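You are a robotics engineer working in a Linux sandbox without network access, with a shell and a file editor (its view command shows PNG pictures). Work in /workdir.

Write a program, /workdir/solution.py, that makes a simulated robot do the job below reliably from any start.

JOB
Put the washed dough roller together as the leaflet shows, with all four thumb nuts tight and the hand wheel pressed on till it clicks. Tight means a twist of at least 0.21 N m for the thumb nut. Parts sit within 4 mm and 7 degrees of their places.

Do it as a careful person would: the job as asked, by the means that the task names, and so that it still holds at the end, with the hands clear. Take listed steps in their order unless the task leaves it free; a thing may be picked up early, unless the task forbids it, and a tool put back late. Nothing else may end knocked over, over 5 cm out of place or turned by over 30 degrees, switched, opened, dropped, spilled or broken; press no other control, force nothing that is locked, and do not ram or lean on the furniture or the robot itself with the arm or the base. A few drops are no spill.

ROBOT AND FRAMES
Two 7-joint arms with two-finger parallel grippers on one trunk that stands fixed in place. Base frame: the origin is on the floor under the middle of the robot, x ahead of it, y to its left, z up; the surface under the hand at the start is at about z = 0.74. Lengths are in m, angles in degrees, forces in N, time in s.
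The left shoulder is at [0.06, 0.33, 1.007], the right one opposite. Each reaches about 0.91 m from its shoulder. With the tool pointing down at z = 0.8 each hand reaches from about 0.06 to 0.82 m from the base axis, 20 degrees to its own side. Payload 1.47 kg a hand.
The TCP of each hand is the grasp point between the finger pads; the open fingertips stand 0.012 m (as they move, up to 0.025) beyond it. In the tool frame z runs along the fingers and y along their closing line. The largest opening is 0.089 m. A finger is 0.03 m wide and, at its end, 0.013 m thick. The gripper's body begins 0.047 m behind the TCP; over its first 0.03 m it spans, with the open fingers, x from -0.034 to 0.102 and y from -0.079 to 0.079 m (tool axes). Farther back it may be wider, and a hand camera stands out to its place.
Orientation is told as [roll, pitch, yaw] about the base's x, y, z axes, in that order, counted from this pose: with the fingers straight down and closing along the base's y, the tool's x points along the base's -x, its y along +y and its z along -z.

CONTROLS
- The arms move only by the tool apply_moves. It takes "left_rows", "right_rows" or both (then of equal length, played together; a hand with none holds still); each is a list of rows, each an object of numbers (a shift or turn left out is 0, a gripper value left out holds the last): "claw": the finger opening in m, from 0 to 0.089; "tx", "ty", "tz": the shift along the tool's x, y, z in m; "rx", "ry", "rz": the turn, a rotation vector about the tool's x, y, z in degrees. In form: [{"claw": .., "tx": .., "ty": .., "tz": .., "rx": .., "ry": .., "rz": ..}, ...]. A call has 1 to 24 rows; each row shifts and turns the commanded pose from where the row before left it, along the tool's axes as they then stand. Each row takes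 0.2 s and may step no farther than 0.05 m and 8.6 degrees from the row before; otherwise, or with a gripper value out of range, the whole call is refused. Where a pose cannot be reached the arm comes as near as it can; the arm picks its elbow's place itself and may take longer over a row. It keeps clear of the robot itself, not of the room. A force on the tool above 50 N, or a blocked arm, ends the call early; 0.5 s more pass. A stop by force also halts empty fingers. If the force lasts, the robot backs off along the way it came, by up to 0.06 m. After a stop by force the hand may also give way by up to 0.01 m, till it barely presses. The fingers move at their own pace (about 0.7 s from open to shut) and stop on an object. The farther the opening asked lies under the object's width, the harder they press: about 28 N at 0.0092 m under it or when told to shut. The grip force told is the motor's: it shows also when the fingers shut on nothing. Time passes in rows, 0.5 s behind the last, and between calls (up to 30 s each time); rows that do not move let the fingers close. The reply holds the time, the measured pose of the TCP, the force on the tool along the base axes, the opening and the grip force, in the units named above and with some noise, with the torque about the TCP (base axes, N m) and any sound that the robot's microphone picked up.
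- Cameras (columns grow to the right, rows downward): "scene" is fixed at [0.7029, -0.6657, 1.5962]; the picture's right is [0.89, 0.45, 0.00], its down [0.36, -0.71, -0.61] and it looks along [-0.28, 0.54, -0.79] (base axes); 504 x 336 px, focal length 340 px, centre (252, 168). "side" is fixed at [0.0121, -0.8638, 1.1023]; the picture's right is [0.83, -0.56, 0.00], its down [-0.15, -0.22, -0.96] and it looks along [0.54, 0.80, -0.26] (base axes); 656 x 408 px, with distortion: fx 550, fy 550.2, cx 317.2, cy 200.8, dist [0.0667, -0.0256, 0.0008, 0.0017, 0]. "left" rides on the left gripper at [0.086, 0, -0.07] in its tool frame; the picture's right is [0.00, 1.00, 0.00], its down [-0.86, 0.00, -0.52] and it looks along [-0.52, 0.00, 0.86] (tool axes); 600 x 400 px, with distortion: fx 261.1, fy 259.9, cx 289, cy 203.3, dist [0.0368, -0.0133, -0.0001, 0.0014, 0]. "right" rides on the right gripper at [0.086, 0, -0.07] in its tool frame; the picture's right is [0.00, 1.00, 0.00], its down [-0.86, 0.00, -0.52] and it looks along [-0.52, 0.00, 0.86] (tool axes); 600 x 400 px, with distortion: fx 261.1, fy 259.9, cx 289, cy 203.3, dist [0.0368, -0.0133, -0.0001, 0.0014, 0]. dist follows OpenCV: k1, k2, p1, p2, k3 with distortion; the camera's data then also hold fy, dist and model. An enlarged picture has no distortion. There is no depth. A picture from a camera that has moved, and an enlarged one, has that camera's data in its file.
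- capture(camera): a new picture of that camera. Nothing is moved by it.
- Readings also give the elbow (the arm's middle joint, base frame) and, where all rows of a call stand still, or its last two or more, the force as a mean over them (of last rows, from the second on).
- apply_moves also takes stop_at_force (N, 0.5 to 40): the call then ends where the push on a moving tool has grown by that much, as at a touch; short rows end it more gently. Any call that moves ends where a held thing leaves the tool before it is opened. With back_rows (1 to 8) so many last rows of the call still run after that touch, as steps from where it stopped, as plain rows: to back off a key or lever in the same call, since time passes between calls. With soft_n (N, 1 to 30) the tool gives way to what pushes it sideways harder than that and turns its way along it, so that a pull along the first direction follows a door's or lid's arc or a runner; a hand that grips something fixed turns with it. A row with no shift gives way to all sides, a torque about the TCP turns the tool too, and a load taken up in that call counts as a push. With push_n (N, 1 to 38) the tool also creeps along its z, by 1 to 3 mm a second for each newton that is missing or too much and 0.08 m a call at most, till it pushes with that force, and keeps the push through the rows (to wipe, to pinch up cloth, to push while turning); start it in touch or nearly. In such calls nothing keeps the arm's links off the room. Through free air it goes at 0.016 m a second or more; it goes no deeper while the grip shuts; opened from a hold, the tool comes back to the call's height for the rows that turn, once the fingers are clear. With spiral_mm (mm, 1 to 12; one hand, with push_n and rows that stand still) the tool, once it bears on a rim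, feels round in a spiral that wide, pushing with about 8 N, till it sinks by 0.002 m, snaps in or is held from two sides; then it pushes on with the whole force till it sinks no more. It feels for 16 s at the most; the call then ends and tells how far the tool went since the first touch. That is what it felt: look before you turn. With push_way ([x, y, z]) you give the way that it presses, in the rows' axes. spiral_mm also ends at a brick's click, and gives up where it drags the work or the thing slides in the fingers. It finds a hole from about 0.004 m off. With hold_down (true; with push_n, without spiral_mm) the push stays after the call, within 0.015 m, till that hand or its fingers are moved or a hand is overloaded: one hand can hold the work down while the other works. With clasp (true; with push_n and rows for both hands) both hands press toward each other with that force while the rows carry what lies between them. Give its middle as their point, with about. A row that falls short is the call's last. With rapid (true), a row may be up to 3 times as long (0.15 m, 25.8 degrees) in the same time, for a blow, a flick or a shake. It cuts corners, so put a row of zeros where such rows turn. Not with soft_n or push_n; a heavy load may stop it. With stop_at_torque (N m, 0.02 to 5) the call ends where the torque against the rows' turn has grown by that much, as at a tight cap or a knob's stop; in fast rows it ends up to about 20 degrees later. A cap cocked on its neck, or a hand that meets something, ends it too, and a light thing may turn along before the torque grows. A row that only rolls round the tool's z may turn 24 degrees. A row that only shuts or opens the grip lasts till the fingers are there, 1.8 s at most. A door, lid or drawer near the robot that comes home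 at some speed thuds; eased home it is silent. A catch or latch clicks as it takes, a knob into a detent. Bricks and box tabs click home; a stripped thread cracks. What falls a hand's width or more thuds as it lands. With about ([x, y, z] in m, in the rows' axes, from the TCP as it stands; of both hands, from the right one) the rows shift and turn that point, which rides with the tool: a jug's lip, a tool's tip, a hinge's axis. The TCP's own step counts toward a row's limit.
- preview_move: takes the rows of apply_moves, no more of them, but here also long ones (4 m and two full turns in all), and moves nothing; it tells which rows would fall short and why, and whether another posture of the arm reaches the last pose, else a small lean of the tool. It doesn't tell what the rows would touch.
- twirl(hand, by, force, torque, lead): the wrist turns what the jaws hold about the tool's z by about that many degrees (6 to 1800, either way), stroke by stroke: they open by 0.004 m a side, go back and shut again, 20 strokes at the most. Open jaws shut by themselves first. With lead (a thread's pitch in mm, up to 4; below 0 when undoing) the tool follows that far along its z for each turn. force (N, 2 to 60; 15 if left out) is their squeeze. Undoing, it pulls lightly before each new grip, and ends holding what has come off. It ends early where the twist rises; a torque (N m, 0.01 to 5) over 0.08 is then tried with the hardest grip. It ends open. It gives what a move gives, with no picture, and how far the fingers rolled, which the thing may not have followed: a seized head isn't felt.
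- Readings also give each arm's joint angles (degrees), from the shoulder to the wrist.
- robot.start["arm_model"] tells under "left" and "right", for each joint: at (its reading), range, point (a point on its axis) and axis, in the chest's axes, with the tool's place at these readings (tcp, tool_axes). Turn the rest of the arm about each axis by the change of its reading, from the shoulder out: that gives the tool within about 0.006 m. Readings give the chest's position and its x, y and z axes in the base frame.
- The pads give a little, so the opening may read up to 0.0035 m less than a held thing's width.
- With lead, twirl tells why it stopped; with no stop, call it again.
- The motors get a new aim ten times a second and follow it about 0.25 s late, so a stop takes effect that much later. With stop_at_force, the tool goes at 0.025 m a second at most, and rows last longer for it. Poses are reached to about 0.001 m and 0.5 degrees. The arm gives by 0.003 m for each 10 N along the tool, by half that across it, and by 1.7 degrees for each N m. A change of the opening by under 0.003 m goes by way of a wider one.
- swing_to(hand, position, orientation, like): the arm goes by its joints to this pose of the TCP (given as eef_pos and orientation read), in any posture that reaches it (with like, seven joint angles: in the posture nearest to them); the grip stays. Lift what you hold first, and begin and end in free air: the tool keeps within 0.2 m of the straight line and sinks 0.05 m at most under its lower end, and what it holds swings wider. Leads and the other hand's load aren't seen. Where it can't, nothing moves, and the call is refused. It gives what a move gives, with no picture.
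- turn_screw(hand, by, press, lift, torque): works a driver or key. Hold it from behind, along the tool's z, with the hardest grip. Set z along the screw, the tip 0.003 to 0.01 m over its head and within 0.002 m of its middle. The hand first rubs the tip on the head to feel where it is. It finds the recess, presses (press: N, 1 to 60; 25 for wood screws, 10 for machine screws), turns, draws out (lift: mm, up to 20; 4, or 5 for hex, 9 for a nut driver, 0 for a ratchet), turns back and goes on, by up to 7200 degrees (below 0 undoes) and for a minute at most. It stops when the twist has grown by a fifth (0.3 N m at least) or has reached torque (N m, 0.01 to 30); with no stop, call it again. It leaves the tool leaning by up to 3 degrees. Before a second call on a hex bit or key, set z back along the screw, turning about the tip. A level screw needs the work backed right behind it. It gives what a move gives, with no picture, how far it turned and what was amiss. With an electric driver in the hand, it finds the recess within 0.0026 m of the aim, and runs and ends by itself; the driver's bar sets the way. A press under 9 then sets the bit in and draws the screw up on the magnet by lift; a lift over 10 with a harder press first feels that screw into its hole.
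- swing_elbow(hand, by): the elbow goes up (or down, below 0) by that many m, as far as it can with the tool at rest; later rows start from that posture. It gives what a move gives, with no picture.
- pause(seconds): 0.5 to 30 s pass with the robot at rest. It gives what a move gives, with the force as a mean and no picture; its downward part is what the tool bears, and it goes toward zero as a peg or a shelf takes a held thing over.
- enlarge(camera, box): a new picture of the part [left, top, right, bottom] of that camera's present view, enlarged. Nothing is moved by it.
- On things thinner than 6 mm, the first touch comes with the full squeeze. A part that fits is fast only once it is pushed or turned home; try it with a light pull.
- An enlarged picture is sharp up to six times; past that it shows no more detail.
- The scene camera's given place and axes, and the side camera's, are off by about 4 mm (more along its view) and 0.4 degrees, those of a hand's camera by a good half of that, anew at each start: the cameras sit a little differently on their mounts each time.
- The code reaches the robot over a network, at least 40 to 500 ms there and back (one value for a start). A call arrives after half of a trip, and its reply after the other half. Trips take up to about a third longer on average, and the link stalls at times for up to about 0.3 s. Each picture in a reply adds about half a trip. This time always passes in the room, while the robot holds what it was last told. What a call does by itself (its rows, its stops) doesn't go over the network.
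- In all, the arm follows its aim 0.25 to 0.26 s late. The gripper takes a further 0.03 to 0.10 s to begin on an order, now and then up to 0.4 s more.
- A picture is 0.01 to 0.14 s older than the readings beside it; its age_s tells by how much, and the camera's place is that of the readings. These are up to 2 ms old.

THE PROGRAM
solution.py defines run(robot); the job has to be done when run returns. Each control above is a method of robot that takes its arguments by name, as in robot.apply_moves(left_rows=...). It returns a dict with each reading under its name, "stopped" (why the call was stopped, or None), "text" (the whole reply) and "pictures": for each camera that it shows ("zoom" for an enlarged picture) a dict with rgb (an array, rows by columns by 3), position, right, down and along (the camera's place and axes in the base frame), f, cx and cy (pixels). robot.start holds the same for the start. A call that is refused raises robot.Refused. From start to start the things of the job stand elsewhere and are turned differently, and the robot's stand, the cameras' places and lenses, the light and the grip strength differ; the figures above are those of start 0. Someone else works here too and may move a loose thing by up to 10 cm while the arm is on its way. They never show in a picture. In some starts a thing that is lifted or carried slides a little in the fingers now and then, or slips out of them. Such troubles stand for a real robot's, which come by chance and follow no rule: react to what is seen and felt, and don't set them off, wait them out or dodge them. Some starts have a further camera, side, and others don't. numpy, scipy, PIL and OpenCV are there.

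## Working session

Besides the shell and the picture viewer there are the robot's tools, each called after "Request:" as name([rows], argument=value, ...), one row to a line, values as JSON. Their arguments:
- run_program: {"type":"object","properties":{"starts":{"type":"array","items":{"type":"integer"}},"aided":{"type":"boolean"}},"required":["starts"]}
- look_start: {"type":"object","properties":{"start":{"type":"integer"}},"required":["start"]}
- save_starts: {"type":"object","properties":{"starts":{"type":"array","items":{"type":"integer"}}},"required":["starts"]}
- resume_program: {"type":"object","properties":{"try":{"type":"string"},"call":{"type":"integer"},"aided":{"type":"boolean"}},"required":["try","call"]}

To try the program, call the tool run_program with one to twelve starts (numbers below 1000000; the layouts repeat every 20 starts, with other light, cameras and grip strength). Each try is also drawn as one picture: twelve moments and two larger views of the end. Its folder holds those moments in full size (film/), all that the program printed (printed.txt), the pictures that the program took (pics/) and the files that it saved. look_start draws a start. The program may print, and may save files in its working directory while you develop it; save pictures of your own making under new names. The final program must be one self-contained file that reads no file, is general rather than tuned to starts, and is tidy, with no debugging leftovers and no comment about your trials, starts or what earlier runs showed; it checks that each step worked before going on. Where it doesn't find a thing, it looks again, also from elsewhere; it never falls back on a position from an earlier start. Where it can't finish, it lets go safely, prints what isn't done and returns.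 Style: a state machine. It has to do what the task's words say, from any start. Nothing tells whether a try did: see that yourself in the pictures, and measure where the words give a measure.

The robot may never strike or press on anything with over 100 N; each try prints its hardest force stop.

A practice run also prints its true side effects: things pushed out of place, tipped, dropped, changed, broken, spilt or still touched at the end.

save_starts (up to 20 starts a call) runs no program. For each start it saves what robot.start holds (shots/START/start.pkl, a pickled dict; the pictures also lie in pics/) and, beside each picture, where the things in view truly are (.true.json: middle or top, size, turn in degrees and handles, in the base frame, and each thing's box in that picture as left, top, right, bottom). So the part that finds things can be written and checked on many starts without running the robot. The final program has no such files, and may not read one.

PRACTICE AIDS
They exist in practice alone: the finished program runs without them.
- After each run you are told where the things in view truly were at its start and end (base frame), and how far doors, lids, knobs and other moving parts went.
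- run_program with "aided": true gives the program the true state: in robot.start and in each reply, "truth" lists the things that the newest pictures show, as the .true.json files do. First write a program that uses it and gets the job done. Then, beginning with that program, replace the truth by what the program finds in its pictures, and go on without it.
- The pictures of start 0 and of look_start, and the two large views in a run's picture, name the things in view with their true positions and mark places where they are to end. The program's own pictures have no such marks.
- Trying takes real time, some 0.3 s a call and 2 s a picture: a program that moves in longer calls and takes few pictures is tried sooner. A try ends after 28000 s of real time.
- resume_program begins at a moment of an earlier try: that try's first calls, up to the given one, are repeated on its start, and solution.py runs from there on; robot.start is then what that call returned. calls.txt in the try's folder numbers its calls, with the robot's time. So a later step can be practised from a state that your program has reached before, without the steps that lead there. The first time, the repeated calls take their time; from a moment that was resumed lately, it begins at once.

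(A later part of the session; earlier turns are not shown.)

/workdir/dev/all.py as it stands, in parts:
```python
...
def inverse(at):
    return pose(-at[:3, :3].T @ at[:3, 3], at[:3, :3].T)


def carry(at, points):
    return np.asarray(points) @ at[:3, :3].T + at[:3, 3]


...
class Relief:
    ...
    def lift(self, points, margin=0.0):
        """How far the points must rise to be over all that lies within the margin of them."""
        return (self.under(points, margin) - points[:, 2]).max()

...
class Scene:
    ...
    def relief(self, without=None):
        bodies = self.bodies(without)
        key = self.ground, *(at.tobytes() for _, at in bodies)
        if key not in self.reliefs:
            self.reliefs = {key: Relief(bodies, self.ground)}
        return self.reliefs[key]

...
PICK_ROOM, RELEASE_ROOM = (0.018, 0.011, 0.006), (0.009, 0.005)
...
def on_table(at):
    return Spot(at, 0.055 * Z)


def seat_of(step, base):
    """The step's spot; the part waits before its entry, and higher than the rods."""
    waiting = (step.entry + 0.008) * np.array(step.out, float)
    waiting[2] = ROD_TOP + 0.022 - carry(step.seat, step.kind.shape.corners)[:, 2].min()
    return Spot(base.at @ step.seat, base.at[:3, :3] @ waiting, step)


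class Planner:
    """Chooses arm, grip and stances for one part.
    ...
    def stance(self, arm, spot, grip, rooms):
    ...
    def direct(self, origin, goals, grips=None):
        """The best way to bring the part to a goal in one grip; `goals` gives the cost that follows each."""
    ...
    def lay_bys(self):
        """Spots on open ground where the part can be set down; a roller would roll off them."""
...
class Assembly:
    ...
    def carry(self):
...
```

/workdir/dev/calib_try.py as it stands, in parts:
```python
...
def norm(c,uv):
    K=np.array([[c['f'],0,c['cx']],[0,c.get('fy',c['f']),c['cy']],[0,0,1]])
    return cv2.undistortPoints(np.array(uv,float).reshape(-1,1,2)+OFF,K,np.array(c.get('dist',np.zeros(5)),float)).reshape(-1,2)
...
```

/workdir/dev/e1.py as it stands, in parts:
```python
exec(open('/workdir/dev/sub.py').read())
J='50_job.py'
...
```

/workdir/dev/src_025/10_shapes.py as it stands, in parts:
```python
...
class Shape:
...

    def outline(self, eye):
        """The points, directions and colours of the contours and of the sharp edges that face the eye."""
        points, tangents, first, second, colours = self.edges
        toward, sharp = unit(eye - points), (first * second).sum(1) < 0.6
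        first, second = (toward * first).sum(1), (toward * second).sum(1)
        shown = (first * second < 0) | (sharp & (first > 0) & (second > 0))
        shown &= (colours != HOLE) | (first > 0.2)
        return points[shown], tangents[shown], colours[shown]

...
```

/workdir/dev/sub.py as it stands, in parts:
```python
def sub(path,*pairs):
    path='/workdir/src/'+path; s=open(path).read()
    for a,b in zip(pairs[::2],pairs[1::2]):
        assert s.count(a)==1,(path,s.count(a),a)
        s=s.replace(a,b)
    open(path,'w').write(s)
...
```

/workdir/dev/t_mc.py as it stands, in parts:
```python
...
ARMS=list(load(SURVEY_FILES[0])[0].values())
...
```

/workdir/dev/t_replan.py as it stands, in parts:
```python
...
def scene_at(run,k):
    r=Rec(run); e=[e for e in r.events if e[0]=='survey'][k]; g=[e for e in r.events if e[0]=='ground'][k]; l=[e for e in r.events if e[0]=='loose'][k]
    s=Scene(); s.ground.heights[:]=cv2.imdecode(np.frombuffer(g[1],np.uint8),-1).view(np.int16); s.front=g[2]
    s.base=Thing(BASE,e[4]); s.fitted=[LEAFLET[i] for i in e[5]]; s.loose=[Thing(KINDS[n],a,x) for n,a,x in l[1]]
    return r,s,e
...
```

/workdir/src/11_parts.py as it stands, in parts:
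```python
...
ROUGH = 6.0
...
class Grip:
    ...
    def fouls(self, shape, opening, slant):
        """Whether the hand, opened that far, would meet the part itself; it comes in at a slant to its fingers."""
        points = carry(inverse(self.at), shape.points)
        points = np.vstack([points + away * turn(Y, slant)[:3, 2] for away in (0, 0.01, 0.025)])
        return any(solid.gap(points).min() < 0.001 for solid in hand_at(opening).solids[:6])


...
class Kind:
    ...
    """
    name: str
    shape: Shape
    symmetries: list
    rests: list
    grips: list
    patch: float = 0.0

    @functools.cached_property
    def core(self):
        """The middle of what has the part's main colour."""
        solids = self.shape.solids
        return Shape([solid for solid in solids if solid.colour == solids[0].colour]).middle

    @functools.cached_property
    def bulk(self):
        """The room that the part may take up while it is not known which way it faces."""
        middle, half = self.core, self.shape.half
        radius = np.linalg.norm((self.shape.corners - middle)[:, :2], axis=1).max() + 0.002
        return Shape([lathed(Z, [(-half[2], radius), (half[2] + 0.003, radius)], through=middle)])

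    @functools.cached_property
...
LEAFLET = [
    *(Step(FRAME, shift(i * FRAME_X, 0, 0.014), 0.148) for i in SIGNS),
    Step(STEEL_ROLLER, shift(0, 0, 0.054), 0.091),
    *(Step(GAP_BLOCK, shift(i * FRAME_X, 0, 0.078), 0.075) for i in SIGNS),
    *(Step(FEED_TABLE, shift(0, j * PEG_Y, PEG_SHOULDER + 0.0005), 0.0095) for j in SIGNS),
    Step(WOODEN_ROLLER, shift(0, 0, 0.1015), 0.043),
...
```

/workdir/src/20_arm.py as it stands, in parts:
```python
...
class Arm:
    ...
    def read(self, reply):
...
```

```bash
cd /workdir && cat src/30_camera.py src/32_fit.py src/34_find.py
```

```text
# ------------------------------------------------------------------ cameras

# For each colour: the angle of (log red / green, log blue / green), its tolerance,
# and the strengths at which the colour sets in and is full.
HUES = {RED: (1, 20, 0.16, 0.32), GREEN: (-147, 22, 0.2, 0.36), YELLOW: (-80, 11, 0.34, 0.50),
        BLUE: (126, 18, 0.2, 0.34), ORANGE: (-53, 12, 0.28, 0.40), WOOD: (-58, 18, 0.11, 0.19)}
SLOPE_UNIT = 1 / 8192


def ramp(values, low, high):
    return np.clip((values - low) / (high - low), 0, 1)


def chroma_of(shade):
    return shade[..., [0, 2]] - shade[..., 1:2]


class Camera:
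    """A hand camera, with its colour cast and the mount that calibration finds for it."""

    def __init__(self, arm):
        self.arm, self.mount, self.offsets = arm, CAMERA_MOUNT, []
        picture = arm.robot.start["pictures"][arm.side]
        shade = cv2.blur(np.log(picture["rgb"].astype(np.float32) + 10), (5, 5))[::4, ::4]
        chromas = chroma_of(shade[shade.min(2) > np.log(70)])
        self.cast = np.zeros(2, np.float32)
        for radius in (0.3, 0.25, 0.2, 0.15, 0.12, 0.1):
            near = np.linalg.norm(chromas - self.cast, axis=1) < radius
            self.cast = np.median(chromas[near], axis=0) if near.any() else self.cast
        self.first = View(self, picture)

    def take(self, around=None):
        """A new view; enlarged if there are points (base frame) that it should be filled with."""
        robot, side = self.arm.robot, self.arm.side
        if around is not None:
            pixels = self.first.pixels(carry(inverse(self.arm.now @ self.mount), around))
            limit = self.first.size
            half = np.clip(np.ptp(pixels, axis=0) / limit, 0.25, 1).max() * limit / 2
            middle = np.clip((pixels.min(0) + pixels.max(0)) / 2, half, limit - half)
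            if half[0] < 0.4 * limit[0]:
                frame = [int(value) for value in np.r_[middle - half, middle + half]]
                return View(self, robot.enlarge(camera=side, box=frame)["pictures"]["zoom"])
        return View(self, robot.capture(camera=side)["pictures"][side])


class View:
    """One picture without distortion, and where it was taken from."""

    def __init__(self, camera, picture):
        self.camera = camera
        self.focal = np.array([picture["f"], picture.get("fy") or picture["f"]])
        self.centre = np.array([picture["cx"], picture["cy"]]) + (-0.25, -0.5)
        self.rgb = picture["rgb"]
        self.size = np.array(self.rgb.shape[1::-1])
        self.matrix = np.vstack([np.c_[np.diag(self.focal), self.centre], Z])
        if picture.get("dist") is not None:
            sources, _ = cv2.initUndistortRectifyMap(self.matrix, np.array(picture["dist"], float), None, self.matrix,
                                                     self.size.tolist(), cv2.CV_32FC2)
            self.rgb = cv2.remap(self.rgb, sources, None, cv2.INTER_CUBIC, borderMode=cv2.BORDER_REPLICATE)
        left, _, right = np.linalg.svd(np.array([picture["right"], picture["down"], picture["along"]]).T)
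        given = pose(picture["position"], left @ right) @ inverse(CAMERA_MOUNT)
        camera.offsets.append(twist_between(given, camera.arm.now))
        self.tool = nudge(given, np.median(camera.offsets, axis=0))
        self.hand = hand_at(camera.arm.width), self.tool
        self.likenesses = {}

    @property
    def eye(self):
        return self.tool @ self.camera.mount

    def pixels(self, seen):
        return seen[..., :2] / np.maximum(seen[..., 2:], 0.005) * self.focal + self.centre

    def project(self, points):
        return self.pixels(carry(inverse(self.eye), points))

    def rays(self, pixels):
        ahead = (np.reshape(pixels, (-1, 2)) - self.centre) / self.focal
        return unit(np.c_[ahead, np.ones(len(ahead))] @ self.eye[:3, :3].T)

    def inside(self, pixels, border=0):
        return ((pixels >= border) & (pixels <= self.size - 1 - border)).all(-1)

    def covered(self, solids, at, margin):
        """The pixels that the posed solids take up."""
        mask, into = np.zeros(self.size[::-1], np.uint8), inverse(self.eye) @ at
        for solid in solids:
            seen = carry(into, solid.corners)
            if seen[:, 2].max() > 0.02:
                cv2.fillConvexPoly(mask, cv2.convexHull(self.pixels(seen).astype(np.int32)), 1)
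        return cv2.dilate(mask, np.ones((2 * margin + 1,) * 2, np.uint8)) > 0

    def free(self):
        """Where the picture is not taken up by the hand."""
        return ~self.covered(self.hand[0].solids[:5], self.tool, 3)

    def shade(self):
        return cv2.GaussianBlur(np.log(self.rgb.astype(np.float32) + 20), (0, 0), 0.6)

    def slopes(self):
        shade = self.shade()
        return [cv2.Scharr(shade, -1, dx, 1 - dx, scale=1 / 32 / SLOPE_UNIT).astype(np.int16) for dx in (1, 0)]

    def likeness(self, colour):
        """How much each pixel looks like the colour, from 0 to 255."""
        if colour not in self.likenesses:
            smooth = cv2.GaussianBlur(self.rgb.astype(np.float32), (0, 0), 0.7)
            red, green, blue = cv2.split(np.log(smooth + 10))
            strength, angle = cv2.cartToPolar(red - green - self.camera.cast[0], blue - green - self.camera.cast[1],
                                              angleInDegrees=True)
            light = functools.reduce(np.maximum, cv2.split(smooth))
            light /= np.percentile(light[::4, ::4][self.free[::4, ::4]], 75)
            if colour in HUES:
                hue, tolerance, faint, full = HUES[colour]
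                result = ramp(np.abs(wrapped(angle - hue)), 1.5 * tolerance, 0.7 * tolerance) * ramp(strength, faint, full)
                result *= ramp(light, 0.4, 0.6) if colour == WOOD else 1
            elif colour == BLACK:
                result = ramp(light, 0.85, 0.40) * ramp(strength, 0.36, 0.22)
            else:
                result = ramp(light, 0.25, 0.45) * ramp(strength, 0.20, 0.11)
            self.likenesses[colour] = (255 * result).astype(np.uint8)
        return self.likenesses[colour]


def looking_at(point, yaw, distance, tilt=0.0, ahead=15.0, aside=0.0):
    """The tool pose whose camera has the point so many degrees ahead of and aside from its axis.

    At tilt 0 the tool is upright; a positive tilt makes the camera look more level.
    """
    eye = upright_tool(0 * Z, yaw) @ turn(Y, -tilt) @ CAMERA_MOUNT
    way = (eye @ turn(X, ahead) @ turn(Y, aside))[:3, 2]
    return pose(point - distance * way, eye[:3, :3]) @ inverse(CAMERA_MOUNT)


# ------------------------------------------------------------------ fitting shapes to the edges in pictures

def sample(image, pixels):
    return cv2.remap(image, pixels, None, cv2.INTER_LINEAR, borderMode=cv2.BORDER_REPLICATE).astype(np.float32)


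def in_sight(eye, points, blockers):
    """Which of the points no blocker, a (shape, pose), hides from the eye."""
    result = np.ones(len(points), bool)
    lengths = np.linalg.norm(points - eye, axis=1)
    ways = (points - eye) / lengths[:, None]
    for shape, at in blockers:
        middle = carry(at, shape.middle) - eye
        along = np.clip(ways @ middle, 0, lengths)
        near = result & (middle @ middle - 2 * along * (ways @ middle) + along ** 2 < shape.half @ shape.half)
        if near.any():
            into = inverse(at)
            result[near] = shape.entry(carry(into, eye), carry(into, points[near])) > 1 - 0.0012 / lengths[near]
    return result


class Marks:
    """Points on the edges of a posed shape that a view shows, and the picture's edges found across each."""

    def __init__(self, view, shape, at, blockers, reach, most):
        eye = view.eye
        points, tangents, colours = shape.outline(carry(inverse(at), eye[:3, 3]))
        points, tangents = carry(at, points), tangents @ at[:3, :3].T
        seen = carry(inverse(eye), points)
        chosen = np.flatnonzero((seen[:, 2] > 0.02) & view.inside(view.pixels(seen), 6))
        chosen = chosen[::1 + len(chosen) // most]
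        chosen = chosen[in_sight(eye[:3, 3], points[chosen], [view.hand, (shape, at), *blockers])]
        self.view, self.count = view, len(chosen)
        if self.count < 8:
            return
        points, seen = points[chosen], seen[chosen]
        self.pixels = view.pixels(seen)
        step = view.project(points + 1e-4 * tangents[chosen]) - self.pixels
        self.scale = view.focal[0] / np.median(seen[:, 2])
        self.weights = np.minimum(np.linalg.norm(step, axis=1) * 1.5e4 / self.scale, 1)
        self.normals = unit(step) @ [[0, 1], [-1, 0]]
        pull = np.c_[self.normals, -(self.normals * seen[:, :2]).sum(1) / seen[:, 2]] * view.focal[0] / seen[:, 2:]
        self.mount_rates = -np.c_[pull, np.cross(seen, pull)]
        pull = pull @ eye[:3, :3].T
        self.rates = np.c_[pull, np.cross(points - at[:3, 3], pull)]
        self.noise = np.hypot(0.35, 0.00025 * self.scale)
        self.half = int(np.clip(reach * self.scale, 3, 90)) + 2
        self.read_across(colours[chosen])

    def read_across(self, colours):
        view, steps = self.view, np.arange(-self.half, self.half + 1)
        places = (self.pixels[:, None] + steps[:, None] * self.normals[:, None]).astype(np.float32)
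        by_x, by_y = (sample(slope, places) for slope in view.slopes)
        x, y = self.normals.T[:, :, None, None].astype(np.float32) * SLOPE_UNIT
        across, along = (np.sqrt(np.einsum("ijk,ijk->ij", slope, slope))
                         for slope in (by_x * x + by_y * y, by_y * x - by_x * y))
        strength = np.maximum(across - 0.8 * along - 0.008, 0)
        evidence = strength / (strength + 0.035)
        for colour in set(colours) - {HOLE, PLAIN}:
            rows = colours == colour
            tinted = ndimage.maximum_filter1d(sample(view.likeness(colour), places[rows]), 5) / 255
            evidence[rows] *= 0.3 + 0.7 * tinted
        before, here, after = across[:, :-2], across[:, 1:-1], across[:, 2:]
        self.peaks = evidence[:, 1:-1] * ((here >= before) & (here > after))
        bend = np.minimum(before - 2 * here + after, -1e-6)
        self.places = steps[1:-1] + np.clip(0.5 * (before - after) / bend, -1, 1)

    def match(self, expected, blur):
        """For each mark, the likeliest edge near where it is expected: its place, and how much it counts."""
        width = np.hypot(self.noise * 1.6, blur * self.scale)
        likely = self.peaks * np.exp(-0.5 * ((self.places - expected[:, None]) / width) ** 2)
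        best = np.arange(self.count), likely.argmax(1)
        return self.places[best], likely[best] * self.weights

    def scores(self, twists, blur):
        """How well the edges would be met after each of the twists."""
        width = np.hypot(0.8, blur * self.scale)
        offsets = np.arange(-int(2.5 * width), int(2.5 * width) + 1)
        rows = slice(None, None, 1 + self.count // 90)
        table = np.exp(ndimage.grey_dilation(np.log(self.peaks[rows] + 1e-4), structure=-0.5 * (offsets[None] / width) ** 2))
        table = (table - 0.7 * table.mean(1, keepdims=True)) * self.weights[rows, None]
        columns = (twists @ self.rates[rows].T + self.half - 0.5).astype(int).clip(0, table.shape[1] - 1)
        return table.take(columns + table.shape[1] * np.arange(len(table))).mean(1) * self.count


def marks_in(views, shape, at, blockers, reach, most=260):
    found = [Marks(view, shape, at, blockers, reach, most) for view in views]
    return [marks for marks in found if marks.count >= 8]


def freedom(shifts, degrees, axes=np.eye(3), lever=(0, 0, 0)):
    """How far a pose may be off along and about each of the axes, as a map from unit noise to twists.

    The lever leads from the point that it turns about to its origin.
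    """
    result = np.kron(np.eye(2), axes) * np.r_[np.ones(3) * shifts, np.radians(np.ones(3) * degrees)]
    result[:3] += np.cross(result[3:].T, lever).T
    return result


@dataclass
class Fit:
    """A pose, the share of the shape's edges that the pictures show there, and how many were looked for.

    `weakest` is that share among the edges that face the way in which the fit is least borne out.
    """
    at: np.ndarray
    support: float = 0.0
    count: int = 0
    weakest: float = 0.0

    def merit(self):
        return (self.support + self.weakest) / 2


def search(shape, start, views, blockers, loose, most=260, draws=1200):
    """A rough fit: the pose, within the freedom, that meets the most edges."""
    at_middle = loose[:3] + np.cross(loose[3:].T, start[:3, :3] @ shape.middle).T
    reach = np.linalg.norm(at_middle, 2) + np.linalg.norm(loose[3:], 2) * np.linalg.norm(shape.half) * 0.6
    marks = marks_in(views, shape, start, blockers, 1.6 * reach, most)
    if not marks:
        return Fit(start)
    chance, best = np.random.default_rng(0), np.zeros((1, 6))
    for share, count in ((1.0, draws), (0.35, draws // 20), (0.15, draws // 20)):
        twists = np.repeat(best, count, axis=0)
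        twists = np.vstack([best, twists + share * chance.uniform(-1.3, 1.3, twists.shape) @ loose.T])
        scores = sum(each.scores(twists, 0.17 * reach * share ** 0.5) for each in marks)
        best = twists[np.argsort(-scores)[:8]]
    count = sum(each.count for each in marks)
    return Fit(nudge(start, best[0]), scores.max() / count, count)


def fit(shape, start, views, blockers, loose, wide=True):
    """Fits a shape to the views, from a start that is off by about the freedom `loose` at most."""
    at = search(shape, start, views, blockers, loose).at if wide else start
    for blurs in ((0.0012, 0.001, 0.0008, 0.0006), (0.0005, 0.0003, 0.0)):
        marks = marks_in(views, shape, at, blockers, 0.003)
        if not marks:
            return Fit(start)
        gone, change = np.linalg.pinv(loose) @ twist_between(start, at), np.zeros(6)
        for blur in blurs:
            normal, pulls = np.eye(6), -gone
            for each in marks:
                rates = each.rates @ loose
                places, weights = each.match(rates @ change, blur)
                weighted = rates.T * weights / (2 * each.noise ** 2)
                normal, pulls = normal + weighted @ rates, pulls + weighted @ places
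            change = np.linalg.solve(normal, pulls)
        at = nudge(at, loose @ change)
    met = np.concatenate([each.match(each.rates @ loose @ change, 0)[1] for each in marks])
    weights, ways = np.concatenate([each.weights for each in marks]), unit(np.vstack([each.rates[:, :3] for each in marks]))
    found, sought = (ways.T * each @ ways + each.mean() * np.eye(3) for each in (met, weights))
    return Fit(at, met.sum() / weights.sum(), len(met), np.linalg.eigvals(np.linalg.solve(sought, found)).real.min())


def best_of(fits):
    return max(fits, key=lambda found: found.support)


def steady_or_shifted(shape, start, views, blockers, narrow, wide):
    """The fit within the narrow freedom, unless the views clearly show the shape elsewhere within the wide one."""
    steady, shifted = fit(shape, start, views, blockers, narrow, wide=False), fit(shape, start, views, blockers, wide)
    return shifted if shifted.support > 1.2 * steady.support + 0.03 else steady


def calibrate(things, freedoms, views, rounds):
    """Adjusts the camera mounts together with the poses of the things.

    Each round has a reach, within which every view first finds the things by itself, and a blur for their edges.
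    """
    cameras = list(dict.fromkeys(view.camera for view in views))
    mount_loose = freedom(0.003, 0.3)
    size = 6 * (len(cameras) + len(things))
    for reach, blur in rounds:
        normal, pulls = np.eye(size), np.zeros(size)
        for k, camera in enumerate(cameras):
            gone = twist_between(np.eye(4), inverse(CAMERA_MOUNT) @ camera.mount)
            pulls[6 * k:6 * k + 6] = -np.linalg.solve(mount_loose, gone)
        for (k, thing), view in itertools.product(enumerate(things), views):
            shape, blockers = thing.kind.shape, [other.body for other in things if other is not thing]
            index = np.add.outer([6 * cameras.index(view.camera), 6 * (len(cameras) + k)], range(6)).ravel()
            seen = fit(shape, thing.at, [view], blockers, freedom(reach, 1)) if reach else Fit(thing.at, 1)
            for marks in marks_in([view], shape, seen.at, blockers, 0.001 + 2.5 * blur):
                rates = np.c_[marks.mount_rates @ mount_loose, marks.rates @ freedoms[k]]
                places, weights = marks.match(np.zeros(marks.count), blur)
                weighted = rates.T * weights * min(seen.support / 0.55, 1) ** 8 / (2 * marks.noise ** 2)
                normal[np.ix_(index, index)] += weighted @ rates
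                pulls[index] += weighted @ (places + marks.rates @ twist_between(thing.at, seen.at))
        changes = np.linalg.solve(normal, pulls).reshape(-1, 6)
        for camera, change in zip(cameras, changes):
            camera.mount = camera.mount @ nudge(np.eye(4), mount_loose @ change)
        for thing, loose, change in zip(things, freedoms, changes[len(cameras):]):
            thing.at = nudge(thing.at, loose @ change)


# ------------------------------------------------------------------ finding things in a set of views

class Chart:
    """A grid over a stretch of the table, onto which the views are laid at a chosen height."""

    def __init__(self, views, low, high, cell, known=()):
        self.views, self.low, self.cell = views, np.array(low), cell
        self.size = tuple(((np.array(high) - low) / cell).astype(int).tolist())
        self.masks = [255 * view.free.astype(np.uint8) for view in views]
        self.hide(known)

    def hide(self, bodies):
        """Leaves out the pixels that these (shape, pose) take up."""
        for (view, mask), (shape, at) in itertools.product(zip(self.views, self.masks), bodies):
            mask[view.covered(shape.solids, at, 1)] = 0

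    def places(self, cells):
        return self.low + np.asarray(cells) * self.cell

    def blend(self, height, image_of, then=np.float32):
        """The mean over the views of image_of(view), laid onto the grid; and the weight behind it."""
        total, weight = 0, 1e-3
        x, y = np.meshgrid(*(np.float32(self.low[k] + np.arange(self.size[k]) * self.cell) for k in (0, 1)))
        plane = np.array([[self.cell, 0, self.low[0]], [0, self.cell, self.low[1]], [0, 0, height]])
        flags = cv2.INTER_LINEAR | cv2.WARP_INVERSE_MAP
        for view, mask in zip(self.views, self.masks):
            eye = view.eye
            warp = view.matrix @ eye[:3, :3].T @ (plane - np.outer(eye[:3, 3], Z))
            over_x, over_y, over_z = eye[:3, 3].tolist()
            slant = cv2.magnitude(x - over_x, y - over_y) / max(over_z - float(height), 0.01)
            share = cv2.warpPerspective(mask, warp, self.size, flags=flags) * ramp(slant, 1.5, 0.4) / 255
            laid = cv2.warpPerspective(image_of(view), warp, self.size, flags=flags, borderMode=cv2.BORDER_REPLICATE)
            total, weight = total + np.atleast_3d(then(laid)) * share[..., None], weight + share
        return (total / np.maximum(weight, 0.25)[..., None]).squeeze(), weight

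    def colour(self, colour, height):
        return self.blend(height, lambda view: view.likeness(colour))[0] / 255

    def edges(self, height):
        """The edges at that height, as the cosine and sine of twice their direction, times their strength."""
        def directions(shade):
            by_x, by_y = (cv2.Scharr(shade, -1, dx, 1 - dx, scale=1 / 32) for dx in (1, 0))
            xx, xy, yy = (cv2.transform(product, np.ones((1, 3))) for product in (by_x ** 2, by_x * by_y, by_y ** 2))
            return np.dstack([yy - xx, -2 * xy]) / (xx + yy + 0.06 ** 2)[..., None]
        return cv2.GaussianBlur(self.blend(height, View.shade, directions)[0], (0, 0), 0.8)

    def peaks(self, scores, spacing, count, least):
        tops = np.argwhere((scores == ndimage.maximum_filter(scores, int(2 * spacing / self.cell) + 1)) & (scores > least))
        return tops[np.argsort(-scores[tuple(tops.T)])[:count]]

    def patches(self, mask, close, least_width):
        """The outlines of the mask's patches, with small gaps closed and narrow pieces left out."""
        for operation, size in ((cv2.MORPH_CLOSE, close), (cv2.MORPH_OPEN, least_width)):
            disc = cv2.getStructuringElement(cv2.MORPH_ELLIPSE, (int(size / self.cell) | 1,) * 2)
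            mask = cv2.morphologyEx(mask.astype(np.uint8), operation, disc)
        outlines = cv2.findContours(mask, cv2.RETR_EXTERNAL, cv2.CHAIN_APPROX_SIMPLE)[0]
        return [outline for outline in outlines if cv2.contourArea(outline) * self.cell ** 2 > least_width ** 2 / 2]


def filtered(image, kernel):
    return cv2.filter2D(image, -1, kernel.astype(np.float32), borderType=cv2.BORDER_CONSTANT)


def standing(shape, turned, ground):
    """The pose, over the origin, in which the shape rests on the ground."""
    return moved(turned, (ground - carry(turned, shape.corners)[:, 2].min()) * Z)


def outline_guesses(chart, shape, resting, yaws, count):
    """Poses where the shape's outline from above meets edges and has the right colour inside."""
    colour = shape.solids[0].colour
    points, tangents, _ = shape.outline(carry(inverse(resting), carry(resting, shape.middle) + Z))
    points, tangents = carry(resting, points), tangents @ resting[:3, :3].T
    level = np.abs(tangents[:, 2]) < 0.7
    heights = points[level, 2]
    height = heights[np.argmax((np.abs(heights - heights[:, None]) < 0.003).sum(1))]
    chosen = level & (np.abs(points[:, 2] - height) < 0.008)
    points, angles = points[chosen], 2 * np.arctan2(tangents[chosen, 1], tangents[chosen, 0])
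    faces = [carry(resting, solid.corners) for solid in shape.solids if solid.colour == colour]
    faces = [face for face in faces if face[:, 2].max() > height - 0.008]
    edges, tint = chart.edges(height), chart.colour(colour, height)
    half = int(np.linalg.norm(points[:, :2], axis=1).max() / chart.cell) + 2
    top, best = np.zeros_like(tint), np.zeros_like(tint)
    for yaw in yaws:
        kernels, spin = np.zeros((3, 2 * half + 1, 2 * half + 1), np.float32), turn(Z, yaw)
        column, row = (carry(spin, points)[:, :2] / chart.cell + half).round().astype(int).T
        for kernel, wave in zip(kernels, (np.cos, np.sin)):
            np.add.at(kernel, (row, column), wave(angles + 2 * np.radians(yaw)) / len(points))
        for face in faces:
            corners = (carry(spin, face)[:, :2] / chart.cell + half).round().astype(np.int32)
            cv2.fillConvexPoly(kernels[2], cv2.convexHull(corners), 1)
        met = filtered(edges[..., 0], kernels[0]) + filtered(edges[..., 1], kernels[1])
        scores = met * filtered(tint, kernels[2] / kernels[2].sum())
        best[scores > top], top = yaw, np.maximum(scores, top)
    return [shift(*chart.places((column, row))) @ turn(Z, best[row, column]) @ resting
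            for row, column in chart.peaks(top, 0.02, count, 0.07)]


def leaning_guesses(chart, kind, relief, count):
    """Poses in any of the part's leanings, and at any height, where its edges and its colour show above the relief."""
    shape, rise, levels, bins = kind.shape, 0.006, 26, 12
    reach = np.linalg.norm(shape.half)
    pad, (columns, rows), angles = int(reach / chart.cell) + 2, chart.size, np.arange(bins) * 2 * np.pi / bins
    floor = relief.under(chart.places(np.dstack(np.mgrid[:rows, :columns][::-1])), 0.003)
    volume = np.zeros((bins + 1, levels + int(2 * reach / rise) + 2, rows + 2 * pad, columns + 2 * pad), np.uint8)
    for level in range(volume.shape[1]):
        height = TABLE + level * rise
        met = cv2.dilate(np.float32(chart.edges(height) @ (np.cos(angles), np.sin(angles))), np.ones((2, 2)))
        layer = np.dstack([ramp(met, 0, 0.5), chart.colour(shape.solids[0].colour, height)])
        volume[:, level, pad:-pad, pad:-pad] = 100 * layer.transpose(2, 0, 1) * (floor < height)
    inner = np.vstack([(solid.middle + solid.corners[::1 + len(solid.corners) // 5]) / 2
                       for solid in shape.solids if solid.colour == shape.solids[0].colour])

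    def mean(points, channels):
        cells = np.c_[(points - TABLE * Z) / (chart.cell, chart.cell, rise), channels][::1 + len(points) // 30]
        total = np.zeros((levels, rows, columns), np.uint16)
        for x, y, z, channel in cells.round().astype(int):
            total += volume[channel, z:z + levels, pad + y:pad + y + rows, pad + x:pad + x + columns]
        return total * np.float32(0.01 / max(len(cells), 1))

    top, best, starts = np.zeros((rows, columns)), np.zeros((rows, columns, 2), int), []
    for turned in kind.leanings:
        at = standing(shape, turned @ pose(-shape.middle), TABLE)
        points, tangents, _ = shape.outline(carry(inverse(at), (0, 0, TABLE + 1)))
        points, tangents = carry(at, points), tangents @ at[:3, :3].T
        level = (np.abs(tangents[:, 2]) < 0.75) & (points[:, 2] > TABLE + 0.004)
        directions = (np.arctan2(tangents[:, 1], tangents[:, 0]) * bins / np.pi).round().astype(int) % bins
        lengthwise = np.cos(angles[directions] - angles[np.bincount(directions[level], minlength=1).argmax()]) > 0
        sides, ends = (mean(points[group], directions[group]) for group in (level & lengthwise, level & ~lengthwise))
        scores = sides * (sides if kind.rolls else ends) * mean(carry(at, inner), np.full(len(inner), bins)) * level.sum() ** 0.2
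        better = scores.max(0) > top
        top[better], best[better, 0], best[better, 1] = scores[:, better].max(0), len(starts), scores[:, better].argmax(0)
        starts.append(at)
    return [shift(*chart.places((column, row)), best[row, column, 1] * rise) @ starts[best[row, column, 0]]
            for row, column in chart.peaks(top, 0.006, count, 0.02)]


def take_on(kind, guess, views, blockers):
    """Fits a large part, starting from a rough guess; a promising fit is followed up."""
    fits = [Fit(guess)]
    for degrees in (6, 3):
        at = fits[-1].at
        loose = freedom(0.005, (0 if kind.rolls else degrees, degrees, degrees), at[:3, :3], -at[:3, :3] @ kind.shape.middle)
        fits.append(fit(kind.shape, at, views, blockers, loose))
        if fits[-1].support < 0.15:
            break
    return max(fits, key=Fit.merit)


def patch_guesses(chart, colour, radius, heights, count):
    """The middles of patches of the colour that are about that large and stand alone, each with its score."""
    half = int(2 * radius / chart.cell)
    distance = np.hypot(*np.mgrid[-half:half + 1, -half:half + 1]) * chart.cell / radius
    inner, outer = (part / part.sum() for part in (distance < 0.8, (distance > 1.4) & (distance < 1.9)))
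    scores = []
    for height in heights:
        tint = chart.colour(colour, height)
        around = filtered(tint, outer)
        scores.append(filtered(tint, inner) - around - np.sqrt(np.abs(filtered(tint ** 2, outer) - around ** 2)))
    best, top = np.argmax(scores, 0), np.max(scores, 0)
    return [(np.r_[chart.places((column, row)), heights[best[row, column]]], top[row, column])
            for row, column in chart.peaks(top, 1.2 * radius, count, 0.12)]


def triangulated(views):
    """The places of the features that are seen in two of the views."""
    sift = cv2.SIFT_create(contrastThreshold=0.03)
    features = []
    for view in views:
        keys, looks = sift.detectAndCompute(cv2.cvtColor(view.rgb, cv2.COLOR_RGB2GRAY), view.free.astype(np.uint8))
        if len(keys) > 1:
            features.append((view.eye[:3, 3], view.rays([key.pt for key in keys]), looks))
    points = [np.zeros((0, 3))]
    for (eye, rays, looks), (other_eye, other_rays, other_looks) in itertools.combinations(features, 2):
        pairs = np.array([(best.queryIdx, best.trainIdx) for best, second in cv2.BFMatcher().knnMatch(looks, other_looks, 2)
                          if best.distance < 0.75 * second.distance], int).reshape(-1, 2)
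        first, second = rays[pairs[:, 0]], other_rays[pairs[:, 1]]
        normal = np.cross(first, second)
        sine = np.linalg.norm(normal, axis=1) + 1e-9
        depth = (np.cross(other_eye - eye, second) * normal).sum(1) / sine ** 2
        meet = (sine > 0.15) & (np.abs(normal @ (other_eye - eye)) < 0.002 * sine) & (depth > 0.1)
        points.append((eye + first * depth[:, None])[meet])
    return np.vstack(points)


def find_leaflet(views):
    """A wedge that holds the leaning leaflet, in a list; the list is empty if no such sheet shows."""
    points = triangulated(views)
    points = points[(points[:, 2] > TABLE + 0.015) & (points[:, 2] < TABLE + 0.4)]
    if len(points) < 60:
        return []
    first, second, third = points[np.random.default_rng(0).integers(len(points), size=(3, 500))]
    normals = unit(np.cross(second - first, third - first))
    on = np.abs(points @ normals.T - (normals * first).sum(1)) < 0.004
    on &= (np.abs(normals[:, 2]) < 0.9) & (np.linalg.norm(normals, axis=1) > 0.5)
    points = points[on[:, on.sum(0).argmax()]]
    if len(points) < 60:
        return []
    middle = points.mean(0)
    normal = np.linalg.svd(points - middle, full_matrices=False)[2][2]
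    across = unit(np.cross(Z, normal))
    up = np.cross(normal, across)
    sides = np.percentile((points - middle) @ across, (2, 98)) + span(0.04)
    face = [middle + side * across + (height - middle[2]) * up / up[2]
            for side in sides for height in (TABLE, np.percentile(points[:, 2], 99) + 0.06)]
    return [Solid(face + [(x + 0.02, y, TABLE) for x, y, _ in face])]
```

```bash
cd /workdir && grep -n "SURVEY\|INJECT\|TROUBLE\| plan " runs/026_start130/log.txt | cut -c1-220 | sed -n 1,60p
```

```text
1:    0.0     0 #0 SURVEY None
24:   59.0   113 #27   plan right cost 0.8 grip p[  0.  25. 110.] z[ 0.  0. -1.] w0.02 open 0.038 pick 0.0 goal [85.  0. 14.] 0.1s
55:   90.9   166 #47   plan right cost 1.6 grip p[  0.   27.6 109.8] z[ 0.  -0.2 -1. ] w0.02 open 0.038 pick 0.3 goal [-85.   0.  14.] 0.1s
96:  140.0   241 #77   plan left cost 2.1 grip p[ 9.4  0.  14.7] z[ 0.2  0.  -1. ] w0.04 open 0.058 pick 0.3 goal [ 0.  0. 54.] 0.7s
132:  188.8   318 #103   plan right cost 8.3 grip p[ 0.   7.1 19.5] z[ 0.  -0.3 -0.9] w0.028 open 0.046 pick 1.4 goal ('RELAY', array([ 525., -270.,  765.])) 2.9s
156:  223.7   372 #123   plan right cost 2.9 grip p[ 0.   0.  23.8] z[ 0.  0. -1.] w0.028 open 0.046 pick 0.0 goal [85.  0. 78.] 0.2s
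168:  236.2   393 #131 INJECT gap block 0.0 [ 525.1 -268.6  932.2]
171:  238.7   398 #133 TROUBLE carry Dropped('the gap block has left the fingers')
174:  240.9   401 #134 SURVEY gap block
196:  286.1   473 #163   plan right cost 2.9 grip p[ 0.   0.  23.8] z[ 0.  0. -1.] w0.028 open 0.046 pick 0.0 goal [85.  0. 78.] 0.2s
230:  322.1   535 #187   plan right cost 15.2 grip p[-21.8   0.    0. ] z[1. 0. 0.] w0.028 open 0.046 pick 0.1 goal ('RELAY', array([ 525. , -275. ,  762.6])) 2.4s
253:  354.9   574 #206   plan left cost 10.6 grip p[12.4  0.  21.5] z[-0.5  0.  -0.9] w0.028 open 0.046 pick 1.5 goal ('RELAY', array([455.,  15., 756.])) 2.3s
268:  374.0   592 #217 TROUBLE set_down Refused('row 1 steps farther than a row can; nothing moved')
274:  388.2   605 #221 SURVEY gap block
296:  439.4   688 #250   plan right cost 10.7 grip p[-18.9   0.   10.9] z[ 0.9  0.  -0.5] w0.028 open 0.046 pick 0.8 goal ('RELAY', array([455.,  10., 756.])) 2.1s
321:  476.9   744 #271   plan left cost 3.0 grip p[ 0.   0.  23.8] z[ 0.  0. -1.] w0.028 open 0.046 pick 0.1 goal [-85.   0.  78.] 0.2s
352:  511.4   803 #291   plan left cost 1.7 grip p[63.  22.4 37.4] z[ 0.  -0.2 -1. ] w0.006 open 0.024 pick 0.2 goal [  0.  -54.   64.5] 0.2s
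365:  527.5   824 #300 INJECT feed table 0.6 [545.5 154.2 962.9]
368:  529.8   826 #302 TROUBLE carry Dropped('the feed table has left the fingers')
371:  531.5   829 #303 SURVEY feed table
394:  593.1   921 #333   plan right cost 18.5 grip p[ 63.  -22.1 -18.2] z[0.  0.7 0.7] w0.006 open 0.024 pick 1.6 goal ('RELAY', array([ 540. , -282.2,  778. ])) 2.6s
402:  604.7   934 #338 TROUBLE pick Trouble('the fingers met something on their way to the feed table')
405:  608.5   939 #339 SURVEY feed table
425:  659.6  1023 #366   plan left cost 18.5 grip p[ 63.   14.9 -15.3] z[ 0.  -0.5  0.9] w0.006 open 0.024 pick 0.7 goal ('RELAY', array([ 527.2, -300. ,  778. ])) 3.2s
432:  669.9  1031 #370 TROUBLE pick Trouble('the fingers met something on their way to the feed table')
435:  673.7  1035 #371 SURVEY feed table
456:  721.2  1113 #399   plan left cost 23.4 grip p[ 63.  -22.1 -18.2] z[0.  0.7 0.7] w0.006 open 0.024 pick 5.6 goal ('RELAY', array([ 540. , -282.2,  778. ])) 3.9s
463:  734.5  1127 #403 TROUBLE pick Trouble('the fingers met something on their way to the feed table')
466:  738.3  1132 #404 SURVEY feed table
487:  798.5  1251 #432   plan left cost 22.2 grip p[ 63.   18.5 -19.9] z[ 0.  -0.9  0.5] w0.006 open 0.024 pick 5.5 goal ('RELAY', array([ 531., -291.,  778.])) 4.8s
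495:  811.9  1265 #437 TROUBLE pick Trouble('the fingers met something on their way to the feed table')
498:  815.7  1271 #438 SURVEY feed table
519:  866.5  1399 #466   plan left cost 27.2 grip p[ 63.   12.9 -22.4] z[ 0.  -0.7  0.7] w0.006 open 0.024 pick 9.1 goal ('RELAY', array([ 527.2, -300. ,  778. ])) 5.5s
527:  880.8  1410 #471 TROUBLE pick Trouble('the fingers met something on their way to the feed table')
530:  884.6  1414 #472 SURVEY feed table
552:  938.1  1500 #501   plan right cost 39.1 grip p[ 63.   -0.7 -22.4] z[0.  0.7 0.7] w0.006 open 0.024 pick 21.6 goal ('RELAY', array([ 531., -286.,  778.])) 6.2s
561:  951.5  1515 #507 TROUBLE pick Trouble('the fingers met something on their way to the feed table')
564:  955.3  1519 #508 SURVEY feed table
584: 1014.5  1610 #534   plan right cost 39.1 grip p[ 63.   -0.7 -22.4] z[0.  0.7 0.7] w0.006 open 0.024 pick 21.6 goal ('RELAY', array([ 531., -286.,  778.])) 6.8s
586: 1014.5  1610 #534 TROUBLE clear Trouble('there is no way to bring the feed table to its seat')
589: 1023.5  1616 #535 SURVEY wooden roller
609: 1068.4  1680 #561   plan right cost 39.1 grip p[ 63.   -0.7 -22.4] z[0.  0.7 0.7] w0.006 open 0.024 pick 21.6 goal ('RELAY', array([ 531., -286.,  778.])) 6.9s
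611: 1068.4  1680 #561 TROUBLE clear Trouble('there is no way to bring the feed table to its seat')
614: 1077.5  1688 #562 SURVEY wooden roller
634: 1125.7  1767 #588   plan right cost 39.1 grip p[ 63.   -0.7 -22.4] z[0.  0.7 0.7] w0.006 open 0.024 pick 21.6 goal ('RELAY', array([ 531., -286.,  778.])) 6.8s
636: 1125.7  1767 #588 TROUBLE clear Trouble('there is no way to bring the feed table to its seat')
639: 1134.6  1775 #589 SURVEY wooden roller
659: 1192.9  1867 #615   plan right cost 39.1 grip p[ 63.   -0.7 -22.4] z[0.  0.7 0.7] w0.006 open 0.024 pick 21.6 goal ('RELAY', array([ 531., -286.,  778.])) 6.9s
661: 1192.9  1867 #615 TROUBLE clear Trouble('there is no way to bring the feed table to its seat')
```

```bash
cd /workdir && grep -c "  scene " runs/026_start130/log.txt; grep "  scene " runs/026_start130/log.txt | cut -c1-60; for k in 3 4; do python dev/t_replan.py 026_start130 $k feed; done
```

```text
13
   36.5    87 #22   scene [('base', [576, -10, 746]), ('side
  276.0   460 #157   scene [('base', [576, -10, 746]), ('fee
  426.7   665 #245   scene [('base', [576, -10, 746]), ('fee
  567.8   891 #326   scene [('base', [576, -10, 746]), ('fee
  643.0  1000 #361   scene [('base', [576, -10, 746]), ('fee
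  708.8  1088 #393   scene [('base', [576, -10, 746]), ('fee
  773.2  1219 #426   scene [('base', [576, -10, 746]), ('fee
  849.3  1376 #460   scene [('base', [576, -10, 746]), ('fee
  917.1  1470 #494   scene [('base', [576, -10, 746]), ('fee
  991.7  1585 #530   scene [('base', [576, -10, 746]), ('fee
 1052.4  1657 #556   scene [('base', [576, -10, 746]), ('fee
 1107.9  1742 #583   scene [('base', [576, -10, 746]), ('fee
 1168.1  1840 #610   scene [('base', [576, -10, 746]), ('fee
[0.52 0.21 0.76] [[-0.42, 0.9, 0.12], [0.9, 0.41, 0.14], [0.07, 0.17, -0.98]] 25sR ('right', 0.006, array([ 0.06, -0.  , -0.02]), array([ 0.72,  0.39, -0.57]), np.float64(1.593400402103954)) 4.0 s
[0.52 0.21 0.76] [[-0.43, 0.9, 0.13], [0.9, 0.41, 0.13], [0.07, 0.17, -0.98]] 25sR ('right', 0.006, array([ 0.06, -0.  , -0.02]), array([ 0.72,  0.38, -0.58]), np.float64(1.5710034730394113)) 3.8 s
```

View /workdir/dev/v.png

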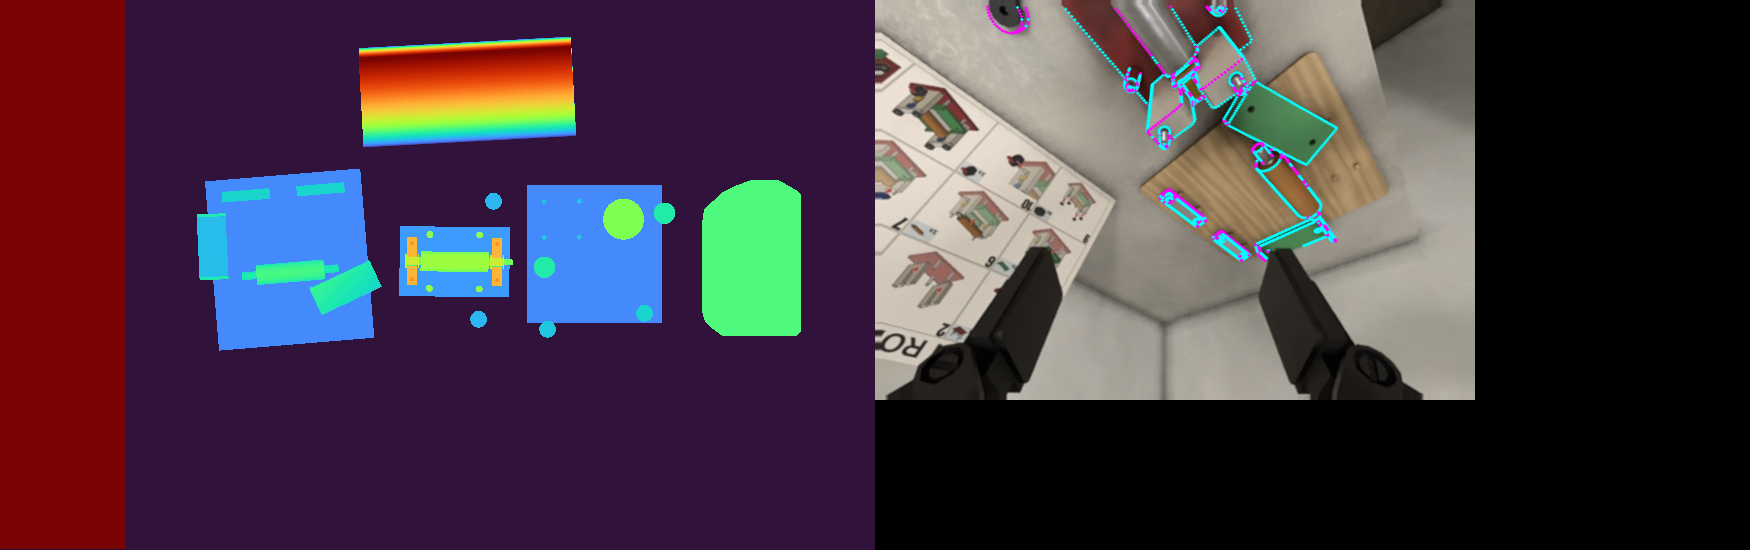

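```bash
cd /workdir && python - <<'E'
exec(open('dev/sub.py').read())
sub('10_shapes.py','''    def outline(self, eye):
''','''    @functools.cached_property
    def skin(self):
        return np.vstack([self.points, *(solid.skin(0.008) for solid in self.solids)])

    def outline(self, eye):
''')
sub('11_parts.py','''        points = carry(inverse(self.at), shape.points)
        points = np.vstack([points + away''','''        points = carry(inverse(self.at), shape.skin)
        points = np.vstack([points + away''')
E
cat dev/off.py | head -20; for k in 3 4; do python dev/t_replan.py 026_start130 $k feed; done
```

```text
"""offline helpers: load a survey, draw overlays"""
import pickle,time,glob,sys,types,os,json
open('/workdir/dev/all.py','w').write(''.join(open(f).read() for f in sorted(glob.glob('/workdir/src/[0-9]*.py'))))
exec(compile(open('/workdir/dev/all.py').read(),'/workdir/dev/all.py','exec'))
from PIL import Image
np.set_printoptions(suppress=True,precision=2,linewidth=170)
KINDS={k.name:k for k in (BASE,FRAME,STEEL_ROLLER,WOODEN_ROLLER,GAP_BLOCK,TOP_BLOCK,FEED_TABLE,BAR,NUT,WHEEL)}; KINDS['roller base']=BASE
def load(path):
    d=pickle.load(open(path,'rb'))
    rb=types.SimpleNamespace(start=d['start'])
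    arms={h:Arm(rb,h) for h in ('left','right')}; views=[]; truth={}
    for h,p,rd,tr in d['views']:
        arms[h].read(rd); views.append(View(arms[h].camera,p))
        for t in tr or []: truth[(t['name'],tuple(t['centre']))]=t
    for t in d['start'].get('truth',[]): truth[(t['name'],tuple(t['centre']))]=t
    return arms,views,list(truth.values())
def true_pose(t):
    k=KINDS[t['name']]; c=np.array(t['centre']); yaw=t['yaw']
    if k in(STEEL_ROLLER,WOODEN_ROLLER,WHEEL): yaw=-90+((yaw+90)%180-90)
    T=turn(Z,yaw); return k,moved(T,c-T[:3,:3]@k.shape.middle)
[0.52 0.21 0.76] [[-0.42, 0.9, 0.12], [0.9, 0.41, 0.14], [0.07, 0.17, -0.98]] NONE None 5.1 s
[0.52 0.21 0.76] [[-0.43, 0.9, 0.13], [0.9, 0.41, 0.13], [0.07, 0.17, -0.98]] NONE None 5.1 s
```

```bash
cd /workdir && cat > dev/t_why.py <<'E'
"""t_why.py RUN surveyIndex kindprefix : which grips can pick"""
import sys; a=sys.argv; sys.argv=a[:1]
exec(open('/workdir/dev/t_replan.py').read())
r,s,e=scene_at(a[1],int(a[2]))
part=min([t for t in s.loose if t.kind.name.startswith(a[3])],key=lambda t:np.linalg.norm(t.middle-s.base.middle))
pl=Planner(ARMS,s,part); o=on_table(part.at); print(part.middle, 'lift', pl.relief.lift(carry(part.at,part.kind.shape.points)))
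for name,gs in (('usual',part.kind.grips),('spare',part.kind.spare_grips)):
    ok=[(g,arm,pl.stance(arm,o,g,PICK_ROOM)) for g in gs for arm in ARMS]; ok=[x for x in ok if x[2].cost<np.inf]
    print(name,len(gs),len(ok))
    for g,arm,st in sorted(ok,key=lambda x:x[2].cost+x[0].cost)[:8]: print('  ',arm.side,g.width,g.at[:3,3]*1000,g.at[:3,2],'%.1f %.1f'%(g.cost,st.cost))
sp=pl.lay_bys(); print(len(sp),'laybys',collections.Counter(tuple(np.abs(x.at[2,:3]).round().tolist()+[np.sign(x.at[2,2].round())]) for x in sp))
E
python dev/t_why.py 026_start130 3 feed
```

```text
[0.52 0.21 0.76] lift -0.00028874717704330255
usual 190 0
spare 2640 196
   right 0.058 [ -9.5    0.   -17.23] [0. 0. 1.] 7.0 0.8
   right 0.058 [ 12.5    0.   -17.23] [0. 0. 1.] 7.0 0.8
   right 0.058 [ 22.5    0.   -14.23] [0. 0. 1.] 6.8 1.1
   left 0.058 [  7.66   0.   -19.49] [0.26 0.   0.97] 7.0 0.9
   left 0.058 [ -4.66   0.   -19.49] [-0.26  0.    0.97] 7.0 0.9
   left 0.058 [ 15.38   0.   -12.33] [0.5  0.   0.87] 6.8 1.2
   right 0.058 [ 18.82   0.   -13.75] [0.26 0.   0.97] 6.8 1.3
   right 0.058 [ 30.5    0.   -14.23] [0. 0. 1.] 7.3 0.8
56 laybys Counter({(1.0, 0.0, 0.0, np.float64(0.0)): 24, (0.0, 1.0, 0.0, np.float64(0.0)): 16, (0.0, 0.0, 1.0, np.float64(1.0)): 8, (0.0, 0.0, 1.0, np.float64(-1.0)): 8})
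```

```bash
cd /workdir && cat >> dev/t_why.py <<'E'
goals=dict.fromkeys([seat_of(st,s.base) for st in LEAFLET if st not in s.fitted and st.kind is part.kind],0.0)
for k in range(3):
    goals={**goals,**{x:3+pl.direct(x,goals).cost for x in sp}}
    d={}
    for x in sp: d.setdefault(tuple(np.abs(x.at[2,:3]).round().tolist()+[float(np.sign(x.at[2,2].round()))]),[]).append(goals[x])
    print({k:(round(min(v),1),int(np.isfinite(v).sum())) for k,v in d.items()})
print([ (g.at[:3,3]*1000,g.at[:3,2],[g.fouls(part.kind.shape,g.width+.011,sl) for sl in (-45,0,45)]) for g in part.kind.grips if g.cost>=ROUGH])
E
python dev/t_why.py 026_start130 3 feed | tail -4
```

```text
{(1.0, 0.0, 0.0, 0.0): (inf, 0), (0.0, 0.0, 1.0, 1.0): (np.float64(4.7), 8), (0.0, 1.0, 0.0, 0.0): (np.float64(7.9), 6), (0.0, 0.0, 1.0, -1.0): (inf, 0)}
{(1.0, 0.0, 0.0, 0.0): (inf, 0), (0.0, 0.0, 1.0, 1.0): (np.float64(4.7), 8), (0.0, 1.0, 0.0, 0.0): (np.float64(7.9), 9), (0.0, 0.0, 1.0, -1.0): (inf, 0)}
{(1.0, 0.0, 0.0, 0.0): (inf, 0), (0.0, 0.0, 1.0, 1.0): (np.float64(4.7), 8), (0.0, 1.0, 0.0, 0.0): (np.float64(7.9), 9), (0.0, 0.0, 1.0, -1.0): (inf, 0)}
[(array([70.02,  0.  , 25.52]), array([-0.71,  0.  , -0.71]), [False, False, False]), (array([70.02,  0.  , 25.52]), array([-0.71,  0.  , -0.71]), [False, False, False]), (array([70.02,  0.  , -4.52]), array([-0.71,  0.  ,  0.71]), [False, False, False]), (array([70.02,  0.  , -4.52]), array([-0.71,  0.  ,  0.71]), [False, False, False])]
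```

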